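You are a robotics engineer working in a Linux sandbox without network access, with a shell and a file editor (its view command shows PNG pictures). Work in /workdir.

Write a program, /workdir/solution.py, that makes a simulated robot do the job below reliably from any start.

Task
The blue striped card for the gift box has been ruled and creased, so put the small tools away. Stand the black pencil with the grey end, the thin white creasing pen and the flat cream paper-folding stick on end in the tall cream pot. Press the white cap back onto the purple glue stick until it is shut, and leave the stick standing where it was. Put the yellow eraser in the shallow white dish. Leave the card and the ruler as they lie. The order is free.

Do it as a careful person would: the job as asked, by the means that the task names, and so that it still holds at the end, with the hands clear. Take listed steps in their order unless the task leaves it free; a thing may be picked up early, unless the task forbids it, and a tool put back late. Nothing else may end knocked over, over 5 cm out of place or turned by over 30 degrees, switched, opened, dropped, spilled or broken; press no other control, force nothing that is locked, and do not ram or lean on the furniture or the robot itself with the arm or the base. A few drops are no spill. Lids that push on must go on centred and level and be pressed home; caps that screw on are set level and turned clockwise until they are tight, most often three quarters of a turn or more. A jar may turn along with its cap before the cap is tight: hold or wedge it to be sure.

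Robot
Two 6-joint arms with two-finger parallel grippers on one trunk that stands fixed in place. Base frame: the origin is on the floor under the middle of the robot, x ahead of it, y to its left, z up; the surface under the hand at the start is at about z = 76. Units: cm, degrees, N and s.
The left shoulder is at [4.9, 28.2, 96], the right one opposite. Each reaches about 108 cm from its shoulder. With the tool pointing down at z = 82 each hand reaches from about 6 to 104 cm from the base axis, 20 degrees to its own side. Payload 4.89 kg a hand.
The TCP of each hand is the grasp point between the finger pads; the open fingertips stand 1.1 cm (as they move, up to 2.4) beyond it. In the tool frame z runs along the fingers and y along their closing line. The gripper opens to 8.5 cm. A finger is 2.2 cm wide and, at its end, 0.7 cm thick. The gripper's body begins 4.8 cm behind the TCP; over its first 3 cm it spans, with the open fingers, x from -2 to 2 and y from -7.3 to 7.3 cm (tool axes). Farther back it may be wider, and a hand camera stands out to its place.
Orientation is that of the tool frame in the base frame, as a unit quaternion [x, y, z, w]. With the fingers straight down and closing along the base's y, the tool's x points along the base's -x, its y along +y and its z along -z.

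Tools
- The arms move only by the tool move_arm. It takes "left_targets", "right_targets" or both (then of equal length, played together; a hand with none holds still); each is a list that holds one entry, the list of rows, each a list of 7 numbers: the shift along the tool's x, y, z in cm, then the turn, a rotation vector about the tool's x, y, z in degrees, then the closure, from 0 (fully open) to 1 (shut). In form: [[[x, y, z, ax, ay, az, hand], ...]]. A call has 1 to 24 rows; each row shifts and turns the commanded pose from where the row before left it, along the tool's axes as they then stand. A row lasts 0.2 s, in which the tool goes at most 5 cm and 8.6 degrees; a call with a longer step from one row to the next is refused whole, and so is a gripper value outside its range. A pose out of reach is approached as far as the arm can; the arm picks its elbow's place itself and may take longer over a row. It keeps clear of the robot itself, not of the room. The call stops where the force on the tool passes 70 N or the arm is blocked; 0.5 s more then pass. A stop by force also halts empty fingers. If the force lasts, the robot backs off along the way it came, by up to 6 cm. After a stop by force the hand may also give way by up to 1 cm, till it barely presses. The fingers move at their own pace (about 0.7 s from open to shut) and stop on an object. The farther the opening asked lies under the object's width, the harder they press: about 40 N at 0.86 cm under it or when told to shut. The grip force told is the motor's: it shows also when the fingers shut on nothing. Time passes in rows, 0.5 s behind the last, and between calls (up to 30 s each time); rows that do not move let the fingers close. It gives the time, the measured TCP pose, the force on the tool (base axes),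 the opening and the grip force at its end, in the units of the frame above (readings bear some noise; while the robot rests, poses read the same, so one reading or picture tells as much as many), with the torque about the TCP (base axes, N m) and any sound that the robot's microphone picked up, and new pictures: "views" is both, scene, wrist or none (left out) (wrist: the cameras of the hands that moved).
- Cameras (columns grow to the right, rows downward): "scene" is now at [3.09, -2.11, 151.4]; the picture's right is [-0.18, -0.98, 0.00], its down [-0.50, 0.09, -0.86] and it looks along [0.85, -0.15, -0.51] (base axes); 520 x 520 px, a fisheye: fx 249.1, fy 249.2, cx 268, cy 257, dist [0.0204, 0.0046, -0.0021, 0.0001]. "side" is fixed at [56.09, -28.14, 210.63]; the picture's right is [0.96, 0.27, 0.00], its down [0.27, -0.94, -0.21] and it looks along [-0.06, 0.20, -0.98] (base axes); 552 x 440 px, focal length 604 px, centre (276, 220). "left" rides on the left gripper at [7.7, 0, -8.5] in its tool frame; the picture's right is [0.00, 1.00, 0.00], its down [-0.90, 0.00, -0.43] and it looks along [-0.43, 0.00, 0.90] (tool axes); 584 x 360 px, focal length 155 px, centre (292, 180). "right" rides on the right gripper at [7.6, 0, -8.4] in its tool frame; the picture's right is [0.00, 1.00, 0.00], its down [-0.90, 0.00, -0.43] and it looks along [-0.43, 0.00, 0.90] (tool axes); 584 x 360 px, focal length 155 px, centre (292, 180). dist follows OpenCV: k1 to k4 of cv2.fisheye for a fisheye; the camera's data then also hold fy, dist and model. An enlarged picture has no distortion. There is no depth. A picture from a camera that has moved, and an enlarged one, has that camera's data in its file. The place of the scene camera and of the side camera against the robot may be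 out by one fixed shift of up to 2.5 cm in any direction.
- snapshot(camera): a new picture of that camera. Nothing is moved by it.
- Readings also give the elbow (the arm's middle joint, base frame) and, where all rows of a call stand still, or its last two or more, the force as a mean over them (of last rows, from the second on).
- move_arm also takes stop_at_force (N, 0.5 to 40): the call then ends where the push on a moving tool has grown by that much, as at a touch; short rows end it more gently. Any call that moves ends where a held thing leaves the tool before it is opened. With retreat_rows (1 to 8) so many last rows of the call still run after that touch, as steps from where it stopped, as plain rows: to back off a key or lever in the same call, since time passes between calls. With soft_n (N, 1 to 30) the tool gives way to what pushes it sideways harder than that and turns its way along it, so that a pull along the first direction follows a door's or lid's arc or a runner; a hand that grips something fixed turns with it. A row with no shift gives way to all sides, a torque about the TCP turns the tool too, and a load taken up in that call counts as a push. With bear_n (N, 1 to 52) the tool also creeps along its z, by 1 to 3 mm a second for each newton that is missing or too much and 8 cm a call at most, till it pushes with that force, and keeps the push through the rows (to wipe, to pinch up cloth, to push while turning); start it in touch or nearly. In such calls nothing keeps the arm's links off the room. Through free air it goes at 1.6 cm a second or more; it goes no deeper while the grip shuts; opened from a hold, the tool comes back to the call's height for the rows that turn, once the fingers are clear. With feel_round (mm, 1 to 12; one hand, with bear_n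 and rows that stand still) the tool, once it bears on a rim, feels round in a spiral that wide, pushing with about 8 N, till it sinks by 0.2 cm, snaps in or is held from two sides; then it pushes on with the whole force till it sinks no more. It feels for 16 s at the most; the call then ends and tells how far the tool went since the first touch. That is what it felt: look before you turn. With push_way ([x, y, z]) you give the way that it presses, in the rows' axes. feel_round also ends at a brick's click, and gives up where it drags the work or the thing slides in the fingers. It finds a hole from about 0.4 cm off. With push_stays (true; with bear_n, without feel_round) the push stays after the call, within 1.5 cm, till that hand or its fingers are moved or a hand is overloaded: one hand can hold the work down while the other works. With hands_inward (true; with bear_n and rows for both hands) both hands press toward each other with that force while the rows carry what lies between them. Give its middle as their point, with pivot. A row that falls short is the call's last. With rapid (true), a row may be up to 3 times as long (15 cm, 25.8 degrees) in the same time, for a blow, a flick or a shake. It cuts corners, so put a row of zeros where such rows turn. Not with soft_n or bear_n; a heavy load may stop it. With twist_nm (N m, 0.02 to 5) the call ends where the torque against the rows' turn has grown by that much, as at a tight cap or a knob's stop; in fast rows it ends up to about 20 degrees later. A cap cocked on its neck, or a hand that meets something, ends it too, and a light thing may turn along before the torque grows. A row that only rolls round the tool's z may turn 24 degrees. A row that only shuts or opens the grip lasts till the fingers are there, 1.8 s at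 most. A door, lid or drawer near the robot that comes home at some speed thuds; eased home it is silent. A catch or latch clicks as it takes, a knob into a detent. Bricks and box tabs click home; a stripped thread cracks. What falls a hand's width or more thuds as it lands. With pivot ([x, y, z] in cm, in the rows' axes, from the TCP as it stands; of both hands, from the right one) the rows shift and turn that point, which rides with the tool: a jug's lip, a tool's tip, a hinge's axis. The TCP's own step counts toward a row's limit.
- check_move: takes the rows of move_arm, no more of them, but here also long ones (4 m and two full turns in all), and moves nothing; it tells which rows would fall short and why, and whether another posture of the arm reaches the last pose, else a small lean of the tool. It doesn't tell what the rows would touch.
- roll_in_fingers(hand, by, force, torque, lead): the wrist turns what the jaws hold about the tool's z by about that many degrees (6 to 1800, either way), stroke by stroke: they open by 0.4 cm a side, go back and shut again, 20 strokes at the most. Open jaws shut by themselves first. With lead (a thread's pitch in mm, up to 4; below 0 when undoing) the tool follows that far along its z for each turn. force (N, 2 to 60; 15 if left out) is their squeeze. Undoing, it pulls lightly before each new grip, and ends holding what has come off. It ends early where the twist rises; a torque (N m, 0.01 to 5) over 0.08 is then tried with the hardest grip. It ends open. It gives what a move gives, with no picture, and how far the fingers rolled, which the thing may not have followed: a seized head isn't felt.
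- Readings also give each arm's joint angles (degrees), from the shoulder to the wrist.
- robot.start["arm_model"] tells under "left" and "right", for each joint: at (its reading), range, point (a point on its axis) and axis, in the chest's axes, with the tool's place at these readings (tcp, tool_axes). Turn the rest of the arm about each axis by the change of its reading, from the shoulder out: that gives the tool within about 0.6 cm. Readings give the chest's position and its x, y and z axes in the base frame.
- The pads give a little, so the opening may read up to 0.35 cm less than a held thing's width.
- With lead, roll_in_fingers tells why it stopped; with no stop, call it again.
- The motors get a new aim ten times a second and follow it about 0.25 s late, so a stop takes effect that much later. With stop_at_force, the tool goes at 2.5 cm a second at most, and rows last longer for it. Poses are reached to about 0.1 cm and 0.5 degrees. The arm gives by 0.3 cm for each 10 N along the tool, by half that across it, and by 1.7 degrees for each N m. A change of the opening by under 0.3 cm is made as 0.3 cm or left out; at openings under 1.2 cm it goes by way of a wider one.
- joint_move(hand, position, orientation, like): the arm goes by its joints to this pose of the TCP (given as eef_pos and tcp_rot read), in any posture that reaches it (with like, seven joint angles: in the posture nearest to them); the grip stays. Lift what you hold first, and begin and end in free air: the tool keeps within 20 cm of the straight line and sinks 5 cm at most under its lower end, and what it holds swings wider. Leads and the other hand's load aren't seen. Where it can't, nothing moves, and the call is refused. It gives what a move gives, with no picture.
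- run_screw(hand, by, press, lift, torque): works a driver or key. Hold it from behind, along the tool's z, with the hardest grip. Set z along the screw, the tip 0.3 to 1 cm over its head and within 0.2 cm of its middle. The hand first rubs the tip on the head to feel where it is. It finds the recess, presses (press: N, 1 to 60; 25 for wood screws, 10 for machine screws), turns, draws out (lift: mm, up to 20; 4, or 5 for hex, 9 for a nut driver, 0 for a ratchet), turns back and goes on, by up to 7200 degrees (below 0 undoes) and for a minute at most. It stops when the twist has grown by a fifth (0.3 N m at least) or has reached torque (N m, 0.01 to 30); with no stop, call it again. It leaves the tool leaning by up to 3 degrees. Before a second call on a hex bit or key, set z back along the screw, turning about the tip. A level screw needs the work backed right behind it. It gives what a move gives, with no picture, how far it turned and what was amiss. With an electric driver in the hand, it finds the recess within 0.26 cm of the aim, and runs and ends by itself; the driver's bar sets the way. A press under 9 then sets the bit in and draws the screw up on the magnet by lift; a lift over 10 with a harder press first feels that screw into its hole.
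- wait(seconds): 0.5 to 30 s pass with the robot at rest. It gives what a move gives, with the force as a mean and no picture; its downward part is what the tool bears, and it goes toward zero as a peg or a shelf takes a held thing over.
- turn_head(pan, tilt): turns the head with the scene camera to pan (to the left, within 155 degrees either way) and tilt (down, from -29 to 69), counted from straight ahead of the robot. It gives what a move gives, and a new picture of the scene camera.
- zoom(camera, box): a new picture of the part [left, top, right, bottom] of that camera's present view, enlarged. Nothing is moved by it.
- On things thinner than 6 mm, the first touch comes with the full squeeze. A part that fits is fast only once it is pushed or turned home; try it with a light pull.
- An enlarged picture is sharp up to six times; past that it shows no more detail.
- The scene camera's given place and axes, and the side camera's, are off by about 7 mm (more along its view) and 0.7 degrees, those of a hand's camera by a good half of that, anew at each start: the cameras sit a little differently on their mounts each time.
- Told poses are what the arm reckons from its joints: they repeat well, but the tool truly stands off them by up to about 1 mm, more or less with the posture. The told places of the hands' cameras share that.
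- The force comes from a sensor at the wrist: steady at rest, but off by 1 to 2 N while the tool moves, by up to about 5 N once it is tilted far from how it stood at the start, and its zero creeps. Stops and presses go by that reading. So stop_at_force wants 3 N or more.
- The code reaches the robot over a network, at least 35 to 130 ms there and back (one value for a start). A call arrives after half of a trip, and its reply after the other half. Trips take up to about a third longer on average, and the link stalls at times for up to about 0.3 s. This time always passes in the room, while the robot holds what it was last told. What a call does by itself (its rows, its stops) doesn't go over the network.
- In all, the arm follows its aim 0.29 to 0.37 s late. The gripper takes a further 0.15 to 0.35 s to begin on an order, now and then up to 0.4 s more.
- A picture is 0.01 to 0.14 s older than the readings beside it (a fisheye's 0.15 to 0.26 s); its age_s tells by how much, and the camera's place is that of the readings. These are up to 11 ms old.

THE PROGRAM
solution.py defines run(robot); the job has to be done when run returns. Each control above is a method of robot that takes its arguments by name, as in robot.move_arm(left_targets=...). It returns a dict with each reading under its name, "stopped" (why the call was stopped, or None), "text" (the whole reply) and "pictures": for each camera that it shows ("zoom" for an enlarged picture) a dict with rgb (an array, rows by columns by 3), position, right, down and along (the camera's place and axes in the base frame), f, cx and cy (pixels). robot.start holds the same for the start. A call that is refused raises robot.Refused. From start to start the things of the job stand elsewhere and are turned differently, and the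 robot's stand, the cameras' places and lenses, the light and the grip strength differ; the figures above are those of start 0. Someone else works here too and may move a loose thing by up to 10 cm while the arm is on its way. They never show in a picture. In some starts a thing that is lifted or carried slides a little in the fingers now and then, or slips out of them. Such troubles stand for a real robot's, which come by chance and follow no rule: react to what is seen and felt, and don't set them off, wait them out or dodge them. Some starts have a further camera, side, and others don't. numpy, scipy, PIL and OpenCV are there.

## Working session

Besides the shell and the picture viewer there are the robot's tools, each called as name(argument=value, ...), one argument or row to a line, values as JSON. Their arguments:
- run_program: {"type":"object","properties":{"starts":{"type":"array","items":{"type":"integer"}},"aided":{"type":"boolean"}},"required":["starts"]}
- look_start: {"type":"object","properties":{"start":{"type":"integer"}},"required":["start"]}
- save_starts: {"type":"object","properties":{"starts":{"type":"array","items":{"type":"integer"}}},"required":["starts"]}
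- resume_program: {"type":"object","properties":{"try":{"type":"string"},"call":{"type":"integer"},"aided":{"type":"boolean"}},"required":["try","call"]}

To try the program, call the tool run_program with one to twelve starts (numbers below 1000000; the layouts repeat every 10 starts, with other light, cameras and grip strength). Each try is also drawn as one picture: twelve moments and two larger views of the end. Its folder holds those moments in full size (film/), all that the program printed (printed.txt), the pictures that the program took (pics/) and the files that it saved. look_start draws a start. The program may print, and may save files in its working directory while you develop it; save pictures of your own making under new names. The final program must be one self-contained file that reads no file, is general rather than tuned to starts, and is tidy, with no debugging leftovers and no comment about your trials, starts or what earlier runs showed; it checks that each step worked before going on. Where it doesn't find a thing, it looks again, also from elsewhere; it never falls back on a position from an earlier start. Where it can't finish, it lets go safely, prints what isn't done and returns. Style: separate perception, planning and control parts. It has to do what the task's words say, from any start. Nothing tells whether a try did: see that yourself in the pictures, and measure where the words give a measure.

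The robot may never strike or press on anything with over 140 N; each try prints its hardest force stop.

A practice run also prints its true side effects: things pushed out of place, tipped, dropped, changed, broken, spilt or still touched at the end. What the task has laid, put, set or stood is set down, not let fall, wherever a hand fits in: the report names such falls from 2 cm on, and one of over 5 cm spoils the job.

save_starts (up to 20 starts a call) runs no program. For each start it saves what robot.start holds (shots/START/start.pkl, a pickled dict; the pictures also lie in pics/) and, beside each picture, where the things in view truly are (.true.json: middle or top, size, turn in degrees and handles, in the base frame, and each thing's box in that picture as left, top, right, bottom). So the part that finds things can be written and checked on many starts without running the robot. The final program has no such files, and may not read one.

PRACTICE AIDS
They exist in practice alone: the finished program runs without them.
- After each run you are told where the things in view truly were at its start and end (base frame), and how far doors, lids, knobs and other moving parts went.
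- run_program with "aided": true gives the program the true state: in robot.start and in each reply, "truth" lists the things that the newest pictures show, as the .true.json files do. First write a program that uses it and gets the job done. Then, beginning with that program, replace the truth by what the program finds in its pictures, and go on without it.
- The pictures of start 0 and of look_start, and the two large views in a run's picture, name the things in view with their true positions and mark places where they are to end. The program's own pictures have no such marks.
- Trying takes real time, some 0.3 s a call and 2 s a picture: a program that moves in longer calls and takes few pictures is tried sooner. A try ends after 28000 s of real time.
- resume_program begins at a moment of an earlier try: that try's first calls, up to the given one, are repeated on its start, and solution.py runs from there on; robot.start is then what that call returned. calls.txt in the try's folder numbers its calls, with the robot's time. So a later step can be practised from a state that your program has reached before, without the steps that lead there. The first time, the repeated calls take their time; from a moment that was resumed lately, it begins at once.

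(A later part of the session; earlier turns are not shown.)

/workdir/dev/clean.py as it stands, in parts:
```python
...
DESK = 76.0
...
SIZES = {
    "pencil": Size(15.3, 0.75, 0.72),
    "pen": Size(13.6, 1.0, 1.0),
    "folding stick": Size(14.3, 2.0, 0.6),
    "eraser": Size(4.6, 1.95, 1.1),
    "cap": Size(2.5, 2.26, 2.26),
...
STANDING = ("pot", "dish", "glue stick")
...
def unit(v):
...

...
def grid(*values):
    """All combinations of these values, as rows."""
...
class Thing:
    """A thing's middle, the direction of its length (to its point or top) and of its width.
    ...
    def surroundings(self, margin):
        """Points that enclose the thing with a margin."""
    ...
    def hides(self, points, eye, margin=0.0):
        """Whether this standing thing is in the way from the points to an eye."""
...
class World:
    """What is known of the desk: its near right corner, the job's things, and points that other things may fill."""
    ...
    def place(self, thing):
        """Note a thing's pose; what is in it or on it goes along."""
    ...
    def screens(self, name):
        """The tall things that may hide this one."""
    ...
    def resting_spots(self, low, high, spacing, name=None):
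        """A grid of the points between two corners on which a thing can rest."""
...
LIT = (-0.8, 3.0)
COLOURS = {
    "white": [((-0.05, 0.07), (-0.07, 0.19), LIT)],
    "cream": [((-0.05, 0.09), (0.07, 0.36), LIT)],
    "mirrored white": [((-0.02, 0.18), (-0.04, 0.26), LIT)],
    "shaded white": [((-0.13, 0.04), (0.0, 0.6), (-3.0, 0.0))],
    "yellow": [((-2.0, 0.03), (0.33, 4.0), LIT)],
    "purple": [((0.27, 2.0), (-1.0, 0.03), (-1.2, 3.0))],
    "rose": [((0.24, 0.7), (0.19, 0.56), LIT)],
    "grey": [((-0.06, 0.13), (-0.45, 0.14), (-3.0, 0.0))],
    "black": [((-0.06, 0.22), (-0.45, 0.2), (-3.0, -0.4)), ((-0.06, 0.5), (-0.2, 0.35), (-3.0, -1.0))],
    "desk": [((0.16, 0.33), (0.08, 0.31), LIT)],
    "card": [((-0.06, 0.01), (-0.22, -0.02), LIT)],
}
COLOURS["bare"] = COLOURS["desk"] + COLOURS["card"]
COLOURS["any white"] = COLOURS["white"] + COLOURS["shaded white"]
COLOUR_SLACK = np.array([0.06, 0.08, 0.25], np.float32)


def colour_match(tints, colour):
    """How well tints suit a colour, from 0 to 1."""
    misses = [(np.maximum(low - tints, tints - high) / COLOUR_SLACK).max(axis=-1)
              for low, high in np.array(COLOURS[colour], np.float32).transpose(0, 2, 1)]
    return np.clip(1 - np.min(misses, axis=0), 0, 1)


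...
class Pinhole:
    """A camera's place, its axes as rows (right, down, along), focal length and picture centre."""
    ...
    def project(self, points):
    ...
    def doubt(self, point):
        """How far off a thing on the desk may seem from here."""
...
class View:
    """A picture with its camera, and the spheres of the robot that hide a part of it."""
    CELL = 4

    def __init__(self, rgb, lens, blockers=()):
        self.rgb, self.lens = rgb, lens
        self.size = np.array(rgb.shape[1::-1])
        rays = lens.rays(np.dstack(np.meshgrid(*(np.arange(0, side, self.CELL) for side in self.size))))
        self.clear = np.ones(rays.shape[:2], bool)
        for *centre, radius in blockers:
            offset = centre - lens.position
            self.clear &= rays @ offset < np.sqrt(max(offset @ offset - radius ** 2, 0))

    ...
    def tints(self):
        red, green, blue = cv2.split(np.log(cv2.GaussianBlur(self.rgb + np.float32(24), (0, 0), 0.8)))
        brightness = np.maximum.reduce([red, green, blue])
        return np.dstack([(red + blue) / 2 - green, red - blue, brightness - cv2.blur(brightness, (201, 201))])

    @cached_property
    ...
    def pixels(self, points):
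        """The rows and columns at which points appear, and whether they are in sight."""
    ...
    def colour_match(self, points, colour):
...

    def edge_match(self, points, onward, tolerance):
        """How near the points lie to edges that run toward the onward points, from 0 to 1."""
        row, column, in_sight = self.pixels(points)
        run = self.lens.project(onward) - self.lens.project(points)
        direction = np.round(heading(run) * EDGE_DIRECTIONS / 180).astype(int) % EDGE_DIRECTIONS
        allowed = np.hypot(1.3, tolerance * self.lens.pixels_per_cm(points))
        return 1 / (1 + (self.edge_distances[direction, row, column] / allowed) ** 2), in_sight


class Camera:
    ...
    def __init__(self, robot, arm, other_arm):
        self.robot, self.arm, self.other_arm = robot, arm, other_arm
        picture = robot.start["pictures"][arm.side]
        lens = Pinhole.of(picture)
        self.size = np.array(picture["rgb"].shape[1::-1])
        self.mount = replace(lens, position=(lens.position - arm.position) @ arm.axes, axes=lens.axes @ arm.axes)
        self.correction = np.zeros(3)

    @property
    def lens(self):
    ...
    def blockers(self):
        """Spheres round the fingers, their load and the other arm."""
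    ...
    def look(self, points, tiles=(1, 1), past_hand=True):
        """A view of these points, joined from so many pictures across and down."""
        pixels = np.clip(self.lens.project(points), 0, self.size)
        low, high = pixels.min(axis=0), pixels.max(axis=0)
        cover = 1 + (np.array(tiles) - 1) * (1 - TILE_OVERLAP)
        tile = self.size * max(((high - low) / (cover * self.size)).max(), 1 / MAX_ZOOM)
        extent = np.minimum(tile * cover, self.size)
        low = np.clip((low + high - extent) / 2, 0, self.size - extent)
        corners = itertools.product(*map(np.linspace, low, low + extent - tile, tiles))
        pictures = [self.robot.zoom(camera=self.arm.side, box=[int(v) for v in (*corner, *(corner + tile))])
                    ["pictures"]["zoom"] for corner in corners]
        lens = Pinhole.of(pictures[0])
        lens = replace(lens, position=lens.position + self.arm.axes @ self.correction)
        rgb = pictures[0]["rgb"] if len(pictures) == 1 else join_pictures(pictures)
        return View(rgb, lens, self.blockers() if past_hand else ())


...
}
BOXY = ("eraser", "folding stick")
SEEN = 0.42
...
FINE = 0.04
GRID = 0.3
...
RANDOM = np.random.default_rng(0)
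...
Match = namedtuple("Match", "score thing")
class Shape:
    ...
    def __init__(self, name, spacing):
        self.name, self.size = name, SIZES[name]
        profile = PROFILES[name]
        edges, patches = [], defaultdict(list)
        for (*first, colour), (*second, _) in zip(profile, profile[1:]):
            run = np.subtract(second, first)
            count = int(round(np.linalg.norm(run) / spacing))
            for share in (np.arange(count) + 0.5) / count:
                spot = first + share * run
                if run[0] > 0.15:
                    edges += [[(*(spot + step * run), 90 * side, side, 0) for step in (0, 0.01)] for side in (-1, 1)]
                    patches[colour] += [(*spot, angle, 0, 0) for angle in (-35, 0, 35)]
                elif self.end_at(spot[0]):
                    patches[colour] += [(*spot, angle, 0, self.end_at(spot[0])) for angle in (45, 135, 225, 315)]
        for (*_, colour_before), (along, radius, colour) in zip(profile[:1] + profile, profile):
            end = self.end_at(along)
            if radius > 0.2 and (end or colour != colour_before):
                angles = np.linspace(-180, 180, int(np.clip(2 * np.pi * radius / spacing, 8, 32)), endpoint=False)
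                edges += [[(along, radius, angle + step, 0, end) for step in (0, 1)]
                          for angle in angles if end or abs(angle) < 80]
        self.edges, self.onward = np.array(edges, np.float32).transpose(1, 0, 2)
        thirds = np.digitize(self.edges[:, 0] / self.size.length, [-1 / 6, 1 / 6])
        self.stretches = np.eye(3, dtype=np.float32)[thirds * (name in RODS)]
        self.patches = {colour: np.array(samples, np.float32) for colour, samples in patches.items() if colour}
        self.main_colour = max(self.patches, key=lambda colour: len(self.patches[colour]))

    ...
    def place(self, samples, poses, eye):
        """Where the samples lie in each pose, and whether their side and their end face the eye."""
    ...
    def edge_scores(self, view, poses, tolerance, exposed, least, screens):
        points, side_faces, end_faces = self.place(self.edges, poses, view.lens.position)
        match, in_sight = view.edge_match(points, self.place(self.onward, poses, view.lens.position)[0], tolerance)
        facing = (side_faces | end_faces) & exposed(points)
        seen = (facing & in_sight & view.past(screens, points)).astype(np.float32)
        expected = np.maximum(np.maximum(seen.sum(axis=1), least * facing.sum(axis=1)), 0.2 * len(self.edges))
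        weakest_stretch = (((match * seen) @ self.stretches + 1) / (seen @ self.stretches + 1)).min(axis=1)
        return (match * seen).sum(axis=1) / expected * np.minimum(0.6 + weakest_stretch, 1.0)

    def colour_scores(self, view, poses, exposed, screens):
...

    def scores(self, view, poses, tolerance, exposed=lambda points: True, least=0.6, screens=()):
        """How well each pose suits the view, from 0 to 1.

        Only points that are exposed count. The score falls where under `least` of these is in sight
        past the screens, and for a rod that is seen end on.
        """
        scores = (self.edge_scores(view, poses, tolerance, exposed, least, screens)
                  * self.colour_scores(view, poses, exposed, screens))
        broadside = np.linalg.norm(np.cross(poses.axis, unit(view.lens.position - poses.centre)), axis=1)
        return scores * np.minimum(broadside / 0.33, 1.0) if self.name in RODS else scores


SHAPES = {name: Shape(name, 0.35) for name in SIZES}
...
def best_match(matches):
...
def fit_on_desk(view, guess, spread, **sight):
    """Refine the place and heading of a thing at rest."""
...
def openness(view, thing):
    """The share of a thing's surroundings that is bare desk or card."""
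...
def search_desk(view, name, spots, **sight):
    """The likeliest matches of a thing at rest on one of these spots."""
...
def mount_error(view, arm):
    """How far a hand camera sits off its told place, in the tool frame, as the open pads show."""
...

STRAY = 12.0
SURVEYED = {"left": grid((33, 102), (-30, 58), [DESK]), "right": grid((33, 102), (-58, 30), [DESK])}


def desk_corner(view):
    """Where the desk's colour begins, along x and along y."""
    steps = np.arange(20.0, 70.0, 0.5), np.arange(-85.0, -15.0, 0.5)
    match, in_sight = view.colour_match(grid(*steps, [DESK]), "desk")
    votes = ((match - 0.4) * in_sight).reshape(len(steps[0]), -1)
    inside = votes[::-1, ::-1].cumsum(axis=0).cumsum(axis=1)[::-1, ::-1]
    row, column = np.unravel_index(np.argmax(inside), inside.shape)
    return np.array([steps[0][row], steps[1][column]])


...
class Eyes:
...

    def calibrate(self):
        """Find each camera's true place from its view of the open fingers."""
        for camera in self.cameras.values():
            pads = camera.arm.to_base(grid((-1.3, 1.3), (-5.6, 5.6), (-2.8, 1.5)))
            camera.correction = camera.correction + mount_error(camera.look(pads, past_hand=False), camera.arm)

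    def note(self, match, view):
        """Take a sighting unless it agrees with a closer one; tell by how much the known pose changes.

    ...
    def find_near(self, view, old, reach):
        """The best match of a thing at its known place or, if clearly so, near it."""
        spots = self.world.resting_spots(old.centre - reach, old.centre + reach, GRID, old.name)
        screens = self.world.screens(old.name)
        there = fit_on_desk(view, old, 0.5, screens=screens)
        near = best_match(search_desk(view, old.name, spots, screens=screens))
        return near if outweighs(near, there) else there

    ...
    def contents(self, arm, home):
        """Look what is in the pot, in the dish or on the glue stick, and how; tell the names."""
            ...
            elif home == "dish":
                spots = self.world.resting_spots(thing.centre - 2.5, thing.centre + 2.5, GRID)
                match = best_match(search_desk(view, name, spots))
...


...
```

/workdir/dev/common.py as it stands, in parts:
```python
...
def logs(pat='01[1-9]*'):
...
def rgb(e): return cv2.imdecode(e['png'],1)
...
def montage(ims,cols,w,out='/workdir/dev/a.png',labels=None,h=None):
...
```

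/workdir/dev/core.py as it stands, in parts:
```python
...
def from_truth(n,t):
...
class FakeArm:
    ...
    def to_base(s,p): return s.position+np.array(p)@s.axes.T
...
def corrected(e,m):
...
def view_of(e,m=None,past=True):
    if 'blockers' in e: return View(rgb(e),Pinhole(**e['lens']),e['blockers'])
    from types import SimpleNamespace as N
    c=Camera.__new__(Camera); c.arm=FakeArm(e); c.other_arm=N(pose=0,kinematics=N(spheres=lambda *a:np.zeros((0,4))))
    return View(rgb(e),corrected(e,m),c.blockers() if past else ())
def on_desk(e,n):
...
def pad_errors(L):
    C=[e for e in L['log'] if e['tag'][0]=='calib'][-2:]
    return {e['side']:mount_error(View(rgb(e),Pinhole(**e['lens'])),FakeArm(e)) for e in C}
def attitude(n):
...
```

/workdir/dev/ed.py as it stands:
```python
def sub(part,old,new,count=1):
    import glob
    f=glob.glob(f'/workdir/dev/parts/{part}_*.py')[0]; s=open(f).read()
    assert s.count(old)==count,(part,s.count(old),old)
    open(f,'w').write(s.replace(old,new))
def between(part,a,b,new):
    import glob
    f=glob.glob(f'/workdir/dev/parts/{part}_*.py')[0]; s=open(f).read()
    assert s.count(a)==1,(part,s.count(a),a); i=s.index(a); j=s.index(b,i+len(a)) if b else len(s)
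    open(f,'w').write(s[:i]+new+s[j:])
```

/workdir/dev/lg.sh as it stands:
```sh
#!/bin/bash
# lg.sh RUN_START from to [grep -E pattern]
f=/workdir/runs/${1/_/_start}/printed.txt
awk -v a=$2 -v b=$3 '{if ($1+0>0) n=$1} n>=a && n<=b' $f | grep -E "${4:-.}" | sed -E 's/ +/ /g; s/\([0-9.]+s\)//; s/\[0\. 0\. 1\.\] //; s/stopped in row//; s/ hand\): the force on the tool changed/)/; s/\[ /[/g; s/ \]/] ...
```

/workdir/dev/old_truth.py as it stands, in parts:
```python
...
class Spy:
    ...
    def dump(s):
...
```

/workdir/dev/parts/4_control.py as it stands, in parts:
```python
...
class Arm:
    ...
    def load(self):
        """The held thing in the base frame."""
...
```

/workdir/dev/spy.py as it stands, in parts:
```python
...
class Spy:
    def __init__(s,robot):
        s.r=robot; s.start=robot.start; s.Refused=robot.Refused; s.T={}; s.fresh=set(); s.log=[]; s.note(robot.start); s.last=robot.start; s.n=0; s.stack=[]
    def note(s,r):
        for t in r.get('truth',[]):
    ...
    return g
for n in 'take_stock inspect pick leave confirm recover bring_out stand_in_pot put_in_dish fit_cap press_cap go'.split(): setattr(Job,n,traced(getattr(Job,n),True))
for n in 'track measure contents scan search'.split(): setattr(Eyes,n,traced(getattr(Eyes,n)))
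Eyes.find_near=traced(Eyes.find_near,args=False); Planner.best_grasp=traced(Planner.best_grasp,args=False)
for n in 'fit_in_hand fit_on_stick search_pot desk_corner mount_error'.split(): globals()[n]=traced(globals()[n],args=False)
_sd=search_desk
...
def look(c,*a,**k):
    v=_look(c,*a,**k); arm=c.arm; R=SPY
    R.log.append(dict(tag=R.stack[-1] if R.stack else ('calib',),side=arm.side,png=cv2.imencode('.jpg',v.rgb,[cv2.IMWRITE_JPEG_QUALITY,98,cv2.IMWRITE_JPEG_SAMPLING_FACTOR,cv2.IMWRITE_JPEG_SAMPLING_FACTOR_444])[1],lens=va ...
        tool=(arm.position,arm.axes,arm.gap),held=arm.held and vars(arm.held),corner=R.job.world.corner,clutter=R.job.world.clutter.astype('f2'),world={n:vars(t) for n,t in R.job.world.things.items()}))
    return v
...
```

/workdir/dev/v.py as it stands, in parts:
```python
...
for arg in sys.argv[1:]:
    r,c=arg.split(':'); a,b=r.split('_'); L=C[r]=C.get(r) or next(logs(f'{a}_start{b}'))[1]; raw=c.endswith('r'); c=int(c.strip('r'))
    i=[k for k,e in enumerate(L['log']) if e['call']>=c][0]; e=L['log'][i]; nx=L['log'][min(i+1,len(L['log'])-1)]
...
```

```bash
cd /workdir/dev && python - <<'EOF'
from ed import *
sub('2a','''    """A picture with its camera, and the spheres of the robot that hide a part of it."""''','''    """A picture with its camera's lens and colour cast, and the spheres of the robot that hide a part of it."""''')
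sub('2a','''    def __init__(self, rgb, lens, blockers=()):
        self.rgb, self.lens = rgb, lens
''','''    def __init__(self, rgb, lens, cast, blockers):
        self.rgb, self.lens, self.cast = rgb, lens, cast
''')
sub('2a','''        return np.dstack([(red + blue) / 2 - green, red - blue, brightness - cv2.blur(brightness, (201, 201))])
''','''        brightness -= cv2.blur(brightness, (201, 201))
        return np.dstack([(red + blue) / 2 - green, red - blue, brightness]) - np.float32(self.cast)
''')
sub('2a','''        self.correction = np.zeros(3)
''','''        self.correction, self.cast = np.zeros(3), np.zeros(3)
''')
sub('2a','''View(rgb, lens, self.blockers()''','''View(rgb, lens, self.cast, self.blockers()''')
sub('2c','''def desk_corner(view):''','''def colour_cast(view):
    """How far white is off in a view of the desk, judged by the desk's pink."""
    pinkness, warmth = np.median(view.tints[..., :2], axis=(0, 1)) - DESK_TINT
    return np.array([0.25 * pinkness, 0.95 * warmth - 0.25 * pinkness, 0.0])


def desk_corner(view):''')
sub('2c','''STRAY = 12.0
''','''STRAY = 12.0
DESK_TINT = (0.25, 0.2)
''')
between('2c','    def calibrate(','    def note(','''    def calibrate(self):
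        """Find each camera's true place from its view of the open fingers, and its colour cast from the desk."""
        for camera in self.cameras.values():
            pads = camera.arm.to_base(grid((-1.3, 1.3), (-5.6, 5.6), (-2.8, 1.5)))
            camera.correction = mount_error(camera.look(pads, past_hand=False), camera.arm)
            camera.cast = colour_cast(camera.look(grid((50, 80), (-25, 25), [DESK])))

''')
s=open('core.py').read()
s=s.replace("View(rgb(e),Pinhole(**e['lens']),e['blockers'])","View(rgb(e),Pinhole(**e['lens']),e.get('cast',0),e['blockers'])").replace("corrected(e,m),c.blockers()","corrected(e,m),e.get('cast',0),c.blockers()").replace("View(rgb(e),Pinhole(**e['lens'])),Fake","View(rgb(e),Pinhole(**e['lens']),0,()),Fake")
open('core.py','w').write(s)
s=open('spy.py').read().replace("lens=vars(v.lens),","lens=vars(v.lens),cast=v.cast,").replace("desk_corner mount","desk_corner colour_cast mount"); open('spy.py','w').write(s)
sub('2c','''    pinkness, warmth = np.median(view.tints[..., :2], axis=(0, 1)) - DESK_TINT
''','''    row, column, _ = view.pixels(DESK_MIDDLE)
    pinkness, warmth = np.median(view.tints[row, column, :2], axis=0) - DESK_TINT
''')
sub('2c','''camera.look(grid((50, 80), (-25, 25), [DESK]))''','''camera.look(DESK_MIDDLE)''')
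sub('2c','''DESK_TINT = (0.25, 0.2)
''','''DESK_TINT = (0.25, 0.2)
DESK_MIDDLE = grid(np.arange(45, 90), np.arange(-45, 45), [DESK])
''')
EOF
cat > data.py <<'EOF'
from core import *
import multiprocessing as mp, os
np.set_printoptions(precision=2,suppress=True,linewidth=200)
def all_logs(pat):
    for run,L in logs(pat):
        m=None if 'blockers' in L['log'][0] else pad_errors(L); cast={}
        for e in L['log']:
            e['m']=m and m[e['side']]; e['id']=run.replace('start','')+':'+str(e['call'])
            e['kind']={'take_stock':'survey','check':'track'}.get(e['tag'][0],e['tag'][0])
            if 'blockers' in e and len(e['blockers'])==0 and e['held']: e['kind']='held'
            if 'cast' not in e:
                if e['kind']=='survey' and e['side'] not in cast: cast[e['side']]=colour_cast(V(e))
                e['cast']=cast.get(e['side'],0)
        c=np.array([e for e in L['log'] if 'cap' in e['truth']][0]['truth']['cap']['centre'][:2]); L['corner']=c-[18,65]
        yield run,L
def V(e): return view_of(e,e['m'],e['kind']!='held')
def _job(a):
    f,run=a; return list(f(*next(all_logs(run))))
def over(f,pats):
    runs=sorted({d.split('/')[-2] for p in pats.split(',') for d in glob.glob(f'/workdir/runs/{p}*/log.pkl')})
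    with mp.Pool(2) as P: return sum(P.map(_job,[(f,r) for r in runs],1),[])
def true_world(e,L):
    w=World(corner=L['corner'])
    for n,t in e['truth'].items(): w.things[n]=from_truth(n,t)
    return w
EOF
cat > cols2.py <<'EOF'
from data import *
def f(run,L):
    for e in L['log']:
        if e['kind'] not in('survey','track','measure') or (e['kind']=='track' and e['tag'][1] in STANDING and RANDOM.random()<.75): continue
        v=V(e); cap=np.r_[L['corner']+[18,65],76]
        if e['kind']=='survey':
            for k,G in(('desk',grid(np.arange(-16,8,3.),np.arange(-62,40,3.),[0])),('card',grid(np.arange(18,42,2.),np.arange(3,19,2.),[0]))):
                r,c,s=v.pixels(G+cap); w=true_world(e,L)
                for t in w.things.values(): s&=~t.hides(G+cap,v.lens.position,2) if t.upright else np.linalg.norm(G+cap-t.centre,axis=1)>9
                yield (k,k),v.tints[r,c][s]
        for n in (SIZES if e['kind']=='survey' else [e['tag'][1]]):
            if not on_desk(e,n) or e['kind']=='survey' and e['call']>30: continue
            sc,t=fit_on_desk(v,from_truth(n,e['truth'][n]),0.5); S=SHAPES[n]
            for col,sm in S.patches.items():
                p,a,b=S.place(sm,t[None],v.lens.position); r,c,s=v.pixels(p); s&=np.where(sm[:,4],b,a)
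                if s.sum()>3 and sc>0.45: T=v.tints[r,c][s]; yield (n,col),T[RANDOM.integers(len(T),size=30)]
R=defaultdict(list)
for k,T in over(f,'01[1-4]'): R[k].append(T)
for k,T in sorted(R.items(),key=lambda x:x[0][1]):
    T=np.vstack(T); print(k,*np.percentile(T,(2,10,50,90,98),axis=0).T,round(float(colour_match(T,k[1]).mean()),2))
EOF
export OMP_NUM_THREADS=1 OPENBLAS_NUM_THREADS=1; time python cols2.py
```

```text
('cap', 'any white') [-0.01 -0.01  0.01  0.02  0.03] [0.02 0.04 0.06 0.08 0.1 ] [-0.03  0.04  0.12  0.3   0.39] 1.0
('pencil', 'black') [-0.03 -0.01  0.03  0.19  0.37] [-0.39 -0.28 -0.1   0.05  0.16] [-1.48 -1.32 -0.95 -0.5  -0.3 ] 0.97
('card', 'card') [-0.04 -0.03 -0.02 -0.    0.  ] [-0.14 -0.13 -0.11 -0.07 -0.05] [-0.08 -0.04  0.01  0.06  0.08] 1.0
('folding stick', 'cream') [-0.04 -0.03 -0.01  0.09  0.13] [0.09 0.13 0.17 0.23 0.3 ] [-0.4  -0.2   0.03  0.22  0.37] 0.96
('desk', 'desk') [0.01 0.18 0.27 0.29 0.31] [0.15 0.19 0.22 0.25 0.33] [-0.33 -0.04  0.02  0.12  0.23] 0.93
('pencil', 'grey') [-0.04 -0.03 -0.01  0.08  0.18] [-0.25 -0.22 -0.14 -0.03  0.09] [-0.86 -0.73 -0.45 -0.14  0.05] 0.95
('pencil', 'mirrored white') [-0.01  0.    0.08  0.19  0.22] [-0.05 -0.02  0.19  0.27  0.3 ] [-0.63 -0.48 -0.22  0.04  0.3 ] 0.91
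('eraser', 'mirrored white') [-0.02 -0.01  0.01  0.14  0.17] [-0.01  0.03  0.08  0.21  0.29] [-0.55 -0.3   0.04  0.23  0.38] 0.98
('glue stick', 'mirrored white') [0.03 0.06 0.13 0.2  0.24] [-0.01  0.05  0.13  0.2   0.24] [-0.45 -0.32 -0.05  0.13  0.35] 0.92
('pot', 'mirrored white') [-0.01  0.01  0.1   0.19  0.25] [0.08 0.11 0.17 0.24 0.28] [-0.37 -0.16  0.15  0.48  0.61] 0.93
('cap', 'mirrored white') [0.02 0.07 0.14 0.21 0.24] [0.08 0.12 0.17 0.23 0.25] [-0.46 -0.3  -0.09  0.11  0.24] 0.91
('glue stick', 'purple') [0.23 0.33 0.63 0.81 0.89] [-0.32 -0.27 -0.19 -0.03  0.05] [-0.65 -0.53 -0.32  0.01  0.26] 0.96
('pen', 'rose') [0.2  0.25 0.34 0.42 0.54] [0.2  0.25 0.31 0.39 0.48] [-0.38 -0.17  0.02  0.19  0.41] 0.97
('pot', 'shaded white') [-0.11 -0.07 -0.01  0.04  0.18] [0.08 0.13 0.26 0.5  0.6 ] [-1.29 -1.07 -0.4   0.07  0.27] 0.86
('pen', 'white') [-0.    0.01  0.03  0.07  0.14] [-0.    0.02  0.06  0.12  0.19] [-0.35 -0.16  0.05  0.27  0.45] 0.95
('pot', 'white') [-0.02 -0.01  0.01  0.03  0.08] [0.03 0.06 0.11 0.15 0.27] [-0.25 -0.05  0.16  0.53  0.66] 0.96
('dish', 'white') [-0.2  -0.04 -0.02  0.    0.05] [-0.05 -0.02  0.02  0.08  0.8 ] [-0.54 -0.3  -0.01  0.27  0.43] 0.96
('eraser', 'yellow') [-0.41 -0.33 -0.15 -0.    0.05] [0.3  0.45 0.73 1.27 1.51] [-0.56 -0.33  0.02  0.21  0.31] 0.97
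real	0m52.040s
user	1m33.409s
sys	0m6.851s
```

```bash
cd /workdir/dev && python - <<'EOF'
from ed import *
between('2a','COLOURS = {','COLOURS["bare"]','''COLOURS = {
    "white": [((-0.04, 0.06), (-0.02, 0.15), LIT)],
    "cream": [((-0.04, 0.09), (0.12, 0.3), LIT)],
    "mirrored white": [((-0.02, 0.19), (0.02, 0.25), LIT)],
    "shaded white": [((-0.11, 0.04), (0.05, 0.6), (-3.0, 0.0))],
    "yellow": [((-2.0, 0.02), (0.38, 4.0), LIT)],
    "purple": [((0.28, 2.0), (-1.0, 0.0), (-1.2, 3.0))],
    "rose": [((0.26, 0.7), (0.25, 0.52), LIT)],
    "grey": [((-0.05, 0.12), (-0.35, 0.07), (-3.0, 0.0))],
    "black": [((-0.05, 0.22), (-0.42, 0.13), (-3.0, -0.4)), ((-0.05, 0.5), (-0.2, 0.35), (-3.0, -1.0))],
    "desk": [((0.16, 0.33), (0.14, 0.3), LIT)],
    "card": [((-0.05, 0.01), (-0.17, -0.04), LIT)],
}
''')
sub('2a','np.array([0.06, 0.08, 0.25], np.float32)','np.array([0.06, 0.07, 0.25], np.float32)')
sub('2a','''    def edge_match(self,''','''    def contrast(self, points, others):
        """How clearly the points differ in colour from the others, from 0 to 1."""
        here, there = (self.tints[self.pixels(places)[:2]] for places in (points, others))
        return np.minimum(np.linalg.norm((here - there) / CLEAR_CONTRAST, axis=-1), 1.0)

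    def edge_match(self,''')
sub('2a','''

def colour_match(tints''','''CLEAR_CONTRAST = np.array([0.09, 0.09, 0.3], np.float32)


def colour_match(tints''')
sub('2b','''BOXY = (''','''TELLTALE_COLOURS = ("rose", "black", "cream", "yellow")
BOXY = (''')
sub('2b','''        edges, patches = [], defaultdict(list)
''','''        edges, flanks, patches = [], [], defaultdict(list)
''')
sub('2b','''                    patches[colour] += [(*spot, angle, 0, 0) for angle in (-35, 0, 35)]
''','''                    patches[colour] += [(*spot, angle, 0, 0) for angle in (-35, 0, 35)]
                    if colour in TELLTALE_COLOURS:
                        flanks += [(*(spot + (0, 0.5 * abs(side))), 90 * side, side, 0) for side in (0, -1, 1)]
''')
sub('2b','''        thirds = np''','''        self.flanks = np.array(flanks, np.float32)
        thirds = np''')
sub('2b','''        weakest_stretch = (((match * seen) @ self.stretches + 1) / (seen @ self.stretches + 1)).min(axis=1)
''','''        in_stretches = np.maximum(seen @ self.stretches, least * facing @ self.stretches)
        weakest_stretch = (((match * seen) @ self.stretches + 1) / (in_stretches + 1)).min(axis=1)
''')
sub('2b','''    def scores(self, view''','''    def contrast_scores(self, view, poses):
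        """How clearly the telltale colour stands out against what lies on either side of it."""
        if not len(self.flanks):
            return 1.0
        points = self.place(self.flanks, poses, view.lens.position)[0]
        middle, left, right = (points[:, first::3] for first in range(3))
        return np.minimum(0.35 + np.minimum(view.contrast(middle, left), view.contrast(middle, right)).mean(axis=1), 1)

    def scores(self, view''')
sub('2b','''                  * self.colour_scores(view, poses, exposed, screens))''','''                  * self.colour_scores(view, poses, exposed, screens) * self.contrast_scores(view, poses))''')
sub('2c','thing.centre + 2.5, GRID)','thing.centre + 2.5, GRID, name)')
sub('2c','search_desk(view, old.name, spots, screens=screens)','search_desk(view, old.name, spots, least=0.8, screens=screens)')
EOF
cat > e_desk.py <<'EOF'
from data import *
KINDS=sys.argv[2].split(','); NM=sys.argv[3].split(',') if len(sys.argv)>3 else list(SIZES)
def f(run,L):
    S=[e for e in L['log'] if e['kind']=='survey']; keep=S[:2]+S[-2:]; seen=set()
    for e in L['log']:
        if e['kind'] not in KINDS or e['kind']=='survey' and not any(e is k for k in keep): continue
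        key=(e['tag'],*e['tool'][0].round(-0).astype(int)//3)
        if e['kind']!='survey' and key in seen: continue
        seen.add(key); v=None; w=true_world(e,L)
        for n in (SIZES if e['kind']=='survey' else [e['tag'][1]]):
            if n not in NM or n not in w.things or e['held'] and e['held']['name']==n: continue
            t=w[n]; lying=e['truth'][n]['foot_top_z'][0]<76.8 and t.centre[2]<81
            if e['kind']!='survey' and not lying: continue
            v=v or V(e); sc=w.screens(n); r={'survey':200,'track':STRAY,'measure':2.5}[e['kind']]
            c=Thing(**e['world'][n]).centre if e['kind']!='survey' else t.centre
            M=search_desk(v,n,w.resting_spots(c-r,c+r,GRID,n),least=0.8,screens=sc)
            tol=1.0+2*v.lens.doubt(t.centre)
            ok=[lying and np.linalg.norm(m.thing.centre-t.centre)<tol for m in M]
            T=best_match(m for m,o in zip(M,ok) if o); F=best_match(m for m,o in zip(M,ok) if not o)
            there=fit_on_desk(v,t,0.5,screens=sc) if lying else Match(-1,None)
            d=v.lens.position-t.centre; el=np.degrees(np.arcsin(unit(d)[2]))
            vis=v.pixels(np.linspace(t.foot,t.top,9))[2].mean()
            yield dict(id=e['id'],side=e['side'],kind=e['kind'],n=n,lying=lying,T=T,F=F,there=there,el=el,vis=vis,t=t,dist=np.linalg.norm(d),doubt=v.lens.doubt(t.centre))
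R=over(f,sys.argv[1]); pickle.dump(R,open('e_desk.pkl','wb'))
for k in KINDS:
    for n in NM:
        r=[x for x in R if x['kind']==k and x['n']==n and x['el']>25]; g=[x for x in r if x['lying'] and x['vis']>.95]
        if not g: continue
        fl=sorted(r,key=lambda x:-x['F'].score)[:2]; lo=sorted(g,key=lambda x:x['T'].score)[:2]
        flip=sum(x['T'].score>.42 and x['T'].thing.axis@x['t'].axis<.9 for x in g)
        print(k,n,len(g),'T',np.percentile([x['T'].score for x in g],(2,10,50)),'F',np.percentile([x['F'].score for x in r],(50,90,98)),'flip',flip,'lo',*[f"{x['id'][1:]} {x['T'].score:.2f}" for x in lo],'hi',*[f"{x['id'][1:]} {x['F'].score:.2f}/{x['T'].score:.2f}" for x in fl])
EOF
export OMP_NUM_THREADS=1 OPENBLAS_NUM_THREADS=1; time python e_desk.py 01[2-4] survey
```

```text
survey pencil 42 T [0.58 0.63 0.79] F [0.37 0.55 0.64] flip 2 lo 12_109:13 0.57 13_120:14 0.58 hi 14_124:454 0.67/0.00 14_124:14 0.65/0.70
survey pen 40 T [0.35 0.42 0.64] F [0.22 0.3  0.34] flip 0 lo 14_125:14 0.33 13_120:14 0.35 hi 14_128:20 0.36/0.64 12_76:12 0.35/0.41
survey folding stick 40 T [0.   0.55 0.65] F [0.14 0.33 0.78] flip 1 lo 12_111:12 0.00 14_125:260 0.00 hi 12_111:12 0.82/0.00 12_98:232 0.81/0.00
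survey eraser 76 T [0.   0.41 0.64] F [0.   0.34 0.4 ] flip 0 lo 12_65:275 0.00 12_87:242 0.00 hi 12_87:18 0.43/0.46 14_128:20 0.40/0.76
survey cap 42 T [0.35 0.5  0.72] F [0.4  0.5  0.56] flip 2 lo 14_127:20 0.00 13_121:292 0.43 hi 14_125:260 0.62/0.74 14_128:14 0.57/0.66
survey glue stick 76 T [0.27 0.6  0.71] F [0.2  0.33 0.34] flip 0 lo 13_121:292 0.00 13_121:298 0.12 hi 12_109:19 0.36/0.78 14_124:14 0.35/0.64
survey pot 76 T [0.42 0.53 0.73] F [0.19 0.35 0.39] flip 0 lo 13_120:199 0.41 12_65:275 0.42 hi 14_127:216 0.41/0.68 12_98:238 0.40/0.74
survey dish 76 T [0.53 0.56 0.71] F [0.   0.21 0.31] flip 0 lo 14_127:210 0.48 14_121:402 0.51 hi 12_76:259 0.38/0.56 14_128:20 0.32/0.82
real	7m0.151s
user	13m22.844s
sys	0m5.226s
```

```bash
cd /workdir/dev; export OMP_NUM_THREADS=1 OPENBLAS_NUM_THREADS=1; cp e_desk.pkl e_survey.pkl; time python e_desk.py 01[3-4] track,measure
```

```text
track pencil 23 T [0.7  0.74 0.83] F [0.33 0.51 0.55] flip 0 lo 14_122:511 0.69 14_122:515 0.70 hi 14_125:179 0.57/0.88 13_120:162 0.53/0.74
track pen 32 T [0.   0.   0.76] F [0.24 0.36 0.37] flip 0 lo 14_122:279 0.00 14_122:285 0.00 hi 14_123:200 0.38/0.88 14_122:314 0.37/0.00
track folding stick 23 T [0.77 0.8  0.88] F [0. 0. 0.] flip 0 lo 14_121:212 0.76 13_121:192 0.78 hi 13_120:96 0.00/0.88 13_120:99 0.00/0.90
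track eraser 30 T [0.69 0.72 0.75] F [0.   0.   0.31] flip 0 lo 14_121:189 0.69 13_121:167 0.69 hi 14_126:64 0.35/0.75 14_129:172 0.28/0.77
track cap 21 T [0.57 0.66 0.71] F [0.08 0.23 0.25] flip 0 lo 13_120:26 0.55 13_120:22 0.61 hi 14_126:25 0.26/0.77 13_121:32 0.24/0.69
track glue stick 72 T [0.16 0.48 0.69] F [0.08 0.18 0.27] flip 0 lo 13_121:146 0.00 14_121:28 0.15 hi 13_121:146 0.29/0.00 14_124:227 0.28/0.69
track pot 52 T [0.36 0.48 0.63] F [0.08 0.25 0.3 ] flip 0 lo 14_121:383 0.30 13_121:278 0.36 hi 14_125:91 0.38/0.00 14_126:152 0.32/0.62
track dish 28 T [0.24 0.32 0.66] F [0.   0.13 0.27] flip 0 lo 14_127:192 0.21 14_127:160 0.27 hi 14_128:222 0.30/0.60 14_122:216 0.29/0.56
measure pencil 12 T [0.7  0.72 0.82] F [0.55 0.66 0.69] flip 0 lo 14_122:516 0.70 13_120:165 0.71 hi 14_125:180 0.69/0.89 14_124:233 0.66/0.81
measure pen 11 T [0.7  0.72 0.86] F [0.24 0.34 0.34] flip 0 lo 14_122:567 0.70 13_120:134 0.72 hi 14_129:232 0.34/0.89 14_122:567 0.34/0.70
measure folding stick 12 T [0.78 0.79 0.85] F [0.   0.62 0.64] flip 0 lo 14_121:213 0.78 13_121:195 0.79 hi 14_125:100 0.64/0.88 14_126:100 0.62/0.82
measure eraser 11 T [0.71 0.75 0.8 ] F [0. 0. 0.] flip 0 lo 14_124:142 0.71 14_123:142 0.75 hi 13_120:72 0.00/0.81 13_121:171 0.00/0.81
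measure cap 10 T [0.73 0.79 0.83] F [0. 0. 0.] flip 0 lo 13_120:31 0.71 14_123:30 0.79 hi 13_120:31 0.00/0.71 13_121:77 0.00/0.85
measure glue stick 14 T [0.76 0.77 0.87] F [0.   0.02 0.18] flip 0 lo 14_121:61 0.76 13_120:51 0.76 hi 13_121:145 0.24/0.00 14_128:43 0.03/0.90
measure pot 19 T [0.59 0.61 0.75] F [0.   0.07 0.15] flip 0 lo 14_124:356 0.58 13_121:252 0.60 hi 14_124:356 0.16/0.58 13_121:252 0.15/0.60
measure dish 2 T [0.7  0.71 0.71] F [0.06 0.1  0.11] flip 0 lo 14_128:143 0.70 14_122:221 0.72 hi 14_128:143 0.12/0.70 14_122:221 0.00/0.72
real	1m52.642s
user	3m36.146s
sys	0m1.827s
```

```bash
cd /workdir/dev; cat > show.py <<'EOF'
from data import *
R=pickle.load(open(sys.argv[1],'rb')); ims=[];lab=[]
for spec in sys.argv[2:]:
    n,k,c=spec.split(':'); r=[x for x in R if x['n']==n and x['el']>25]
    r=sorted(r,key=lambda x:-x['F'].score) if k=='F' else sorted([x for x in r if x['lying'] and x['vis']>.95],key=lambda x:x['there'].score)
    for x in r[:int(c)]:
        a,b=x['id'].split(':')[0].split('_'); L=next(all_logs(f'{a}_start{b}'))[1]; e=[e for e in L['log'] if e['id']==x['id'] and e['side']==x['side']][0]; v=V(e); m=x['F' if k=='F' else 'there']; t=m.thing; S=SHAPES[n]; ex=lambda p:True
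        parts=[S.edge_scores(v,t[None],FINE,ex,0.8,())[0],S.colour_scores(v,t[None],ex,())[0],np.mean(S.contrast_scores(v,t[None])),openness(v,t)]
        P=v.lens.project(t.surroundings(3)); lo=np.clip(P.min(0),0,None).astype(int); hi=P.max(0).astype(int); im=v.rgb.copy()
        for q in v.lens.project(np.array([t.foot-.6*t.axis,t.top+.6*t.axis])): cv2.circle(im,tuple(int(u) for u in q),1,(0,255,0),-1)
        ims.append(im[lo[1]:hi[1],lo[0]:hi[0]]); lab.append(f"{x['id'][1:]} {k} {m.score:.2f}")
        cols={col:np.median(v.tints[v.pixels(S.place(sm,t[None],v.lens.position)[0])[:2]][0],0) for col,sm in S.patches.items()}
        print(lab[-1],np.array(parts),*[f'{c[:5]}{x}' for c,x in cols.items()])
montage(ims,4,320,labels=lab,h=210)
EOF
python show.py e_survey.pkl pencil:F:4 pen:T:4 "folding stick:F:3" cap:F:3 pencil:T:2
```

```text
14_124:454 F 0.67 [0.84 0.81 1.   0.55] grey[ 0.02  0.95 -0.03] black[ 0.08 -0.14 -0.51] mirro[ 0.06  0.23 -0.17]
14_124:14 F 0.65 [0.83 0.78 1.   0.5 ] grey[ 0.01  0.73 -0.17] black[ 0.07 -0.21 -0.5 ] mirro[ 0.06  0.24 -0.11]
13_121:292 F 0.63 [0.82 0.76 1.   0.5 ] grey[-0.    1.01 -0.08] black[ 0.05 -0.24 -0.59] mirro[ 0.05  0.24 -0.04]
14_122:20 F 0.61 [0.74 0.82 1.   0.9 ] grey[-0.03 -0.08  0.02] black[-0.01 -0.03 -0.44] mirro[ 0.02  0.02 -0.34]
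13_120:14 T 0.35 [0.49 0.71 1.   0.88] white[0.08 0.12 0.02] rose[ 0.37  0.33 -0.25]
12_76:12 T 0.40 [0.53 0.74 1.   0.88] white[ 0.07  0.08 -0.15] rose[ 0.49  0.36 -0.5 ]
13_120:20 T 0.43 [0.52 0.82 1.   0.93] white[0.07 0.11 0.02] rose[0.3  0.3  0.02]
14_125:14 T 0.44 [0.37 0.72 1.   0.85] white[-0.    0.15 -0.25] rose[0.35 0.35 0.04]
12_111:12 F 0.82 [0.81 1.   1.   0.6 ] cream[ 0.01  0.21 -0.13]
12_98:232 F 0.81 [0.81 1.   1.   0.6 ] cream[ 0.03  0.13 -0.1 ]
14_125:260 F 0.75 [0.75 0.99 1.   0.6 ] cream[-0.    0.13 -0.08]
14_125:260 F 0.62 [0.75 1.   1.   0.34] shade[ 0.13  0.24 -0.06] white[ 0.12  0.24 -0.09] mirro[ 0.04  0.17 -0.05] any w[ 0.04  0.15 -0.62]
14_128:14 F 0.57 [0.78 1.   1.   0.23] shade[ 0.07  0.14 -0.15] white[ 0.06  0.14 -0.18] mirro[ 0.07  0.13 -0.12] any w[ 0.05  0.09 -0.67]
12_109:19 F 0.55 [0.61 1.   1.   0.4 ] shade[ 0.1   0.06 -0.08] white[ 0.11  0.07 -0.09] mirro[ 0.09  0.04 -0.13] any w[ 0.1   0.04 -0.08]
13_120:14 T 0.54 [0.67 0.8  1.   0.87] grey[ 0.22  0.12 -0.61] black[ 0.02 -0.14 -0.84] mirro[ 0.02  0.01 -0.17]
12_109:13 T 0.57 [0.6  0.95 1.   0.83] grey[ 0.04 -0.12 -0.41] black[ 0.05 -0.1  -0.77] mirro[ 0.03  0.03 -0.31]
```

View /workdir/dev/a.png

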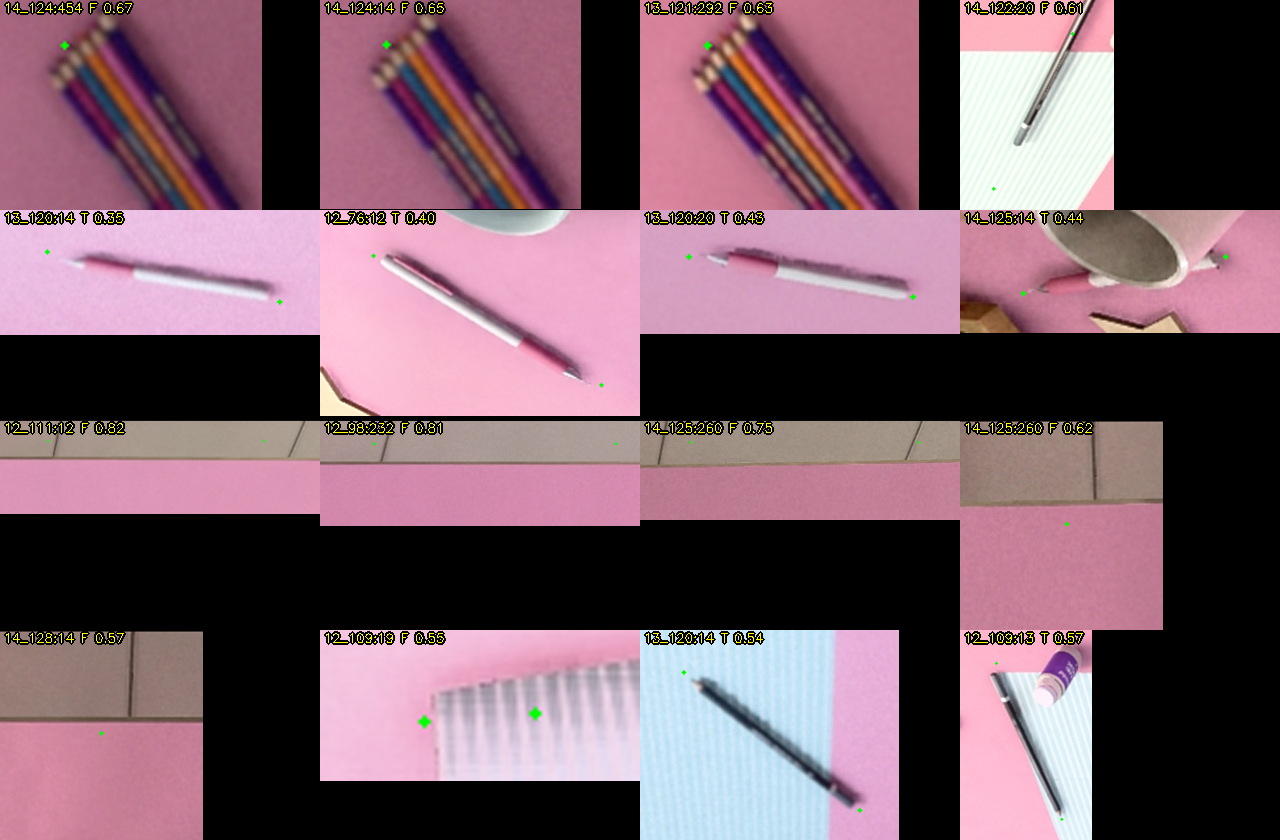

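```bash
cd /workdir/dev; ./lg.sh 014_124 117 140 "stop|Setb|cap|glue|go |HEARD|leave" | head -24; sed -n 116,123p ../runs/014_start124/calls.txt; ./lg.sh 014_126 90 200 "near.*pot|go .*pot|stop|leave" | head -24; ./lg.sh 014_123 70 125 "stop|Setb|near.*eraser|search eraser|go "
```

```text
 117 165.6 stop:  5 (right) [65.77 0.91 86.2] [-0.1 0.1 1.4]
 118 165.6 find_near -> 0.74 <glue stick [65.94 1. 79.7] err [-0.06 -0.1 0.]> 
 118 165.6 track glue stick -> 0.03 
 120 172.0 leave right 2.00 [0. 0. 4.]
Setback with the cap: the right arm stopped: it fell short.
 136 182.5 best 0.65 <glue stick [65.56 1.15 79.7] err [-0.44 -0.15 0.]> next [0.3]
 136 182.5 best 0.76 <glue stick [65.6 1. 79.7] err [-0.4 -0.3 0.]> next [0.31]
 136 182.5 search glue stick [20. -61.] [104. 60.] -> True 
 136 182.5 best 0.47 <cap [62.95 21.94 77.13] [0.2 0.98 0.] err(stale) [-2.75 21.04 -7.27]> next [0.41]
 136 182.5 best 0.41 <cap [33.34 27.17 77.13] [1. -0.06 0.] err(stale) [-32.36 26.27 -7.27]> next [0.41]
 136 182.5 search cap [20. -61.] [104. 60.] -> False 
 136 182.5 go right [85.44 -16.45 82.69 -37.62 0.] eraser
 138 209.5 go right [85.81 -16.23 82.69 -42.38 0.] eraser
116 164.2 s move_arm
117 165.6 s move_arm
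118 165.7 s zoom
119 170.8 s move_arm
120 172.0 s move_arm
121 174.5 s move_arm
122 179.3 s move_arm
123 181.2 s move_arm
 90 134.2 find_near -> 0.85 <pot [53.84 12.24 80.5] err [-0.06 -0.06 0.]> 
 93 143.2 find_near -> 0.55 <pot [53.7 12.31 80.5] err [-0.2 0.01 0.]> 
 97 147.0 find_near -> 0.84 <pot [53.69 12.04 80.5] err [-0.21 -0.26 0.]> 
 102 154.6 stop:  9 (right) [69.31 0.38 78.55] [0.4 -1.4 0.8]
 107 158.8 find_near -> 0.85 <pot [53.69 12.03 80.5] err [-0.21 -0.27 0.]> 
 109 158.8 go right [57.36 14.36 99.88 30. -49.57] pot
 112 167.9 find_near -> 0.80 <pot [53.75 11.98 80.5] err [-0.15 -0.32 0.]> 
 118 179.3 stop:  10 (right hand): the force on the tool change [54.19 12.85 89.11] [1.6 -1.1 0.]
 119 179.3 find_near -> 0.71 <pot [53.98 12.31 80.5] err [0.08 0.01 0.]> 
 119 179.3 leave right 0.80 [-2.64 -1.54 2.58]
 124 191.6 find_near -> 0.74 <pot [53.9 12.26 80.5] err [-0. -0.04 0.]> 
 135 213.2 stop:  7 (right) [65.73 -19.38 78.64] [0.8 -0.2 1.2]
 141 217.3 find_near -> 0.76 <pot [53.74 12. 80.5] err [-0.16 -0.3 0.]> 
 142 217.3 go right [55.71 11.39 99.23 30. -59.09] pot
 145 227.6 find_near -> 0.77 <pot [53.73 12.02 80.5] err [-0.17 -0.28 0.]> 
 151 238.6 stop:  9 (right) [53.79 10.49 88.73] [1.7 -0.8 -0.6]
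 152 238.6 find_near -> 0.62 <pot [53.94 12.3 80.5] err [0.04 -0. 0.]> 
 152 238.6 leave right 0.80 [-3.01 -1.73 1.99]
 157 251.7 find_near -> 0.60 <pot [53.88 12.27 80.5] err [-0.02 -0.03 0.]> 
 160 261.6 find_near -> 0.83 <pot [53.81 12.18 80.5] err [-0.09 -0.12 0.]> 
 163 264.9 find_near -> 0.74 <pot [53.9 12.29 80.5] err [-0. -0.01 0.]> 
 167 271.5 stop:  7 (right) [71.67 10.07 78.74] [-0.6 0.4 1.3]
 172 275.6 find_near -> 0.67 <pot [53.92 12.27 80.5] err [0.02 -0.03 0.]> 
 175 275.6 go right [52.9 13.93 100.86 30. -62.83] pot
 73 109.7 find_near -> 0.79 <eraser [88.84 -8.75 76.55] [0.73 0.69 0.] err [-0.06 -0.05 0.05]> 
 75 112.0 find_near -> 0.80 <eraser [84.6 -4.92 76.55] [0.6 0.8 0.] err [0.6 -0.62 0.05]> 
 75 112.0 go right [84.6 -4.92 82.69 53.21 0.] eraser
 77 115.3 find_near -> 0.74 <eraser [83.09 -3.57 76.55] [0.58 0.81 0.] err [-0.11 0.03 0.05]> 
 77 115.3 go right [83.09 -3.57 82.69 54.51 0.] eraser
 79 117.8 find_near -> 0.79 <eraser [83.09 -3.53 76.55] [0.57 0.82 0.] err [-0.11 0.07 0.05]> 
 80 117.8 find_near -> 0.78 <eraser [83.11 -3.55 76.55] [0.57 0.82 0.] err [-0.09 0.05 0.05]> 
 87 125.8 go right [52.96 -36.48 83.89 45. 0.11] dish
 88 128.0 stop:  4 (right hand): the held thing left the tool; [83.07 -3.56 86.76] [0.5 -0.2 -0.4]
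Setback with the eraser: the right arm stopped:  4 (right hand): the held thing left the tool; the commanded pose is now the measured one.
 105 140.6 search eraser [20. -56.] [104. 60.] -> True 
 105 140.6 go right [82.61 -3.56 82.69 239.51 0.] eraser
 107 167.5 find_near -> 0.81 <eraser [82.66 -3.66 76.55] [0.51 0.86 0.] err [-0.14 -0.16 0.05]> 
 109 169.9 find_near -> 0.69 <eraser [82.75 -3.61 76.55] [0.52 0.85 0.] err [-0.05 -0.11 0.05]> 
 110 169.9 find_near -> 0.77 <eraser [82.79 -3.61 76.55] [0.51 0.86 0.] err [-0.01 -0.11 0.05]> 
 117 177.8 go right [52.97 -36.48 83.81 -120. 0.] dish
 118 181.5 stop:  11 (right hand): the held thing left the tool [70.99 -16.65 87.14] [1. 0.1 -0.2]
Setback with the eraser: the right arm stopped:  11 (right hand): the held thing left the tool; the commanded pose is now the measured one.
```

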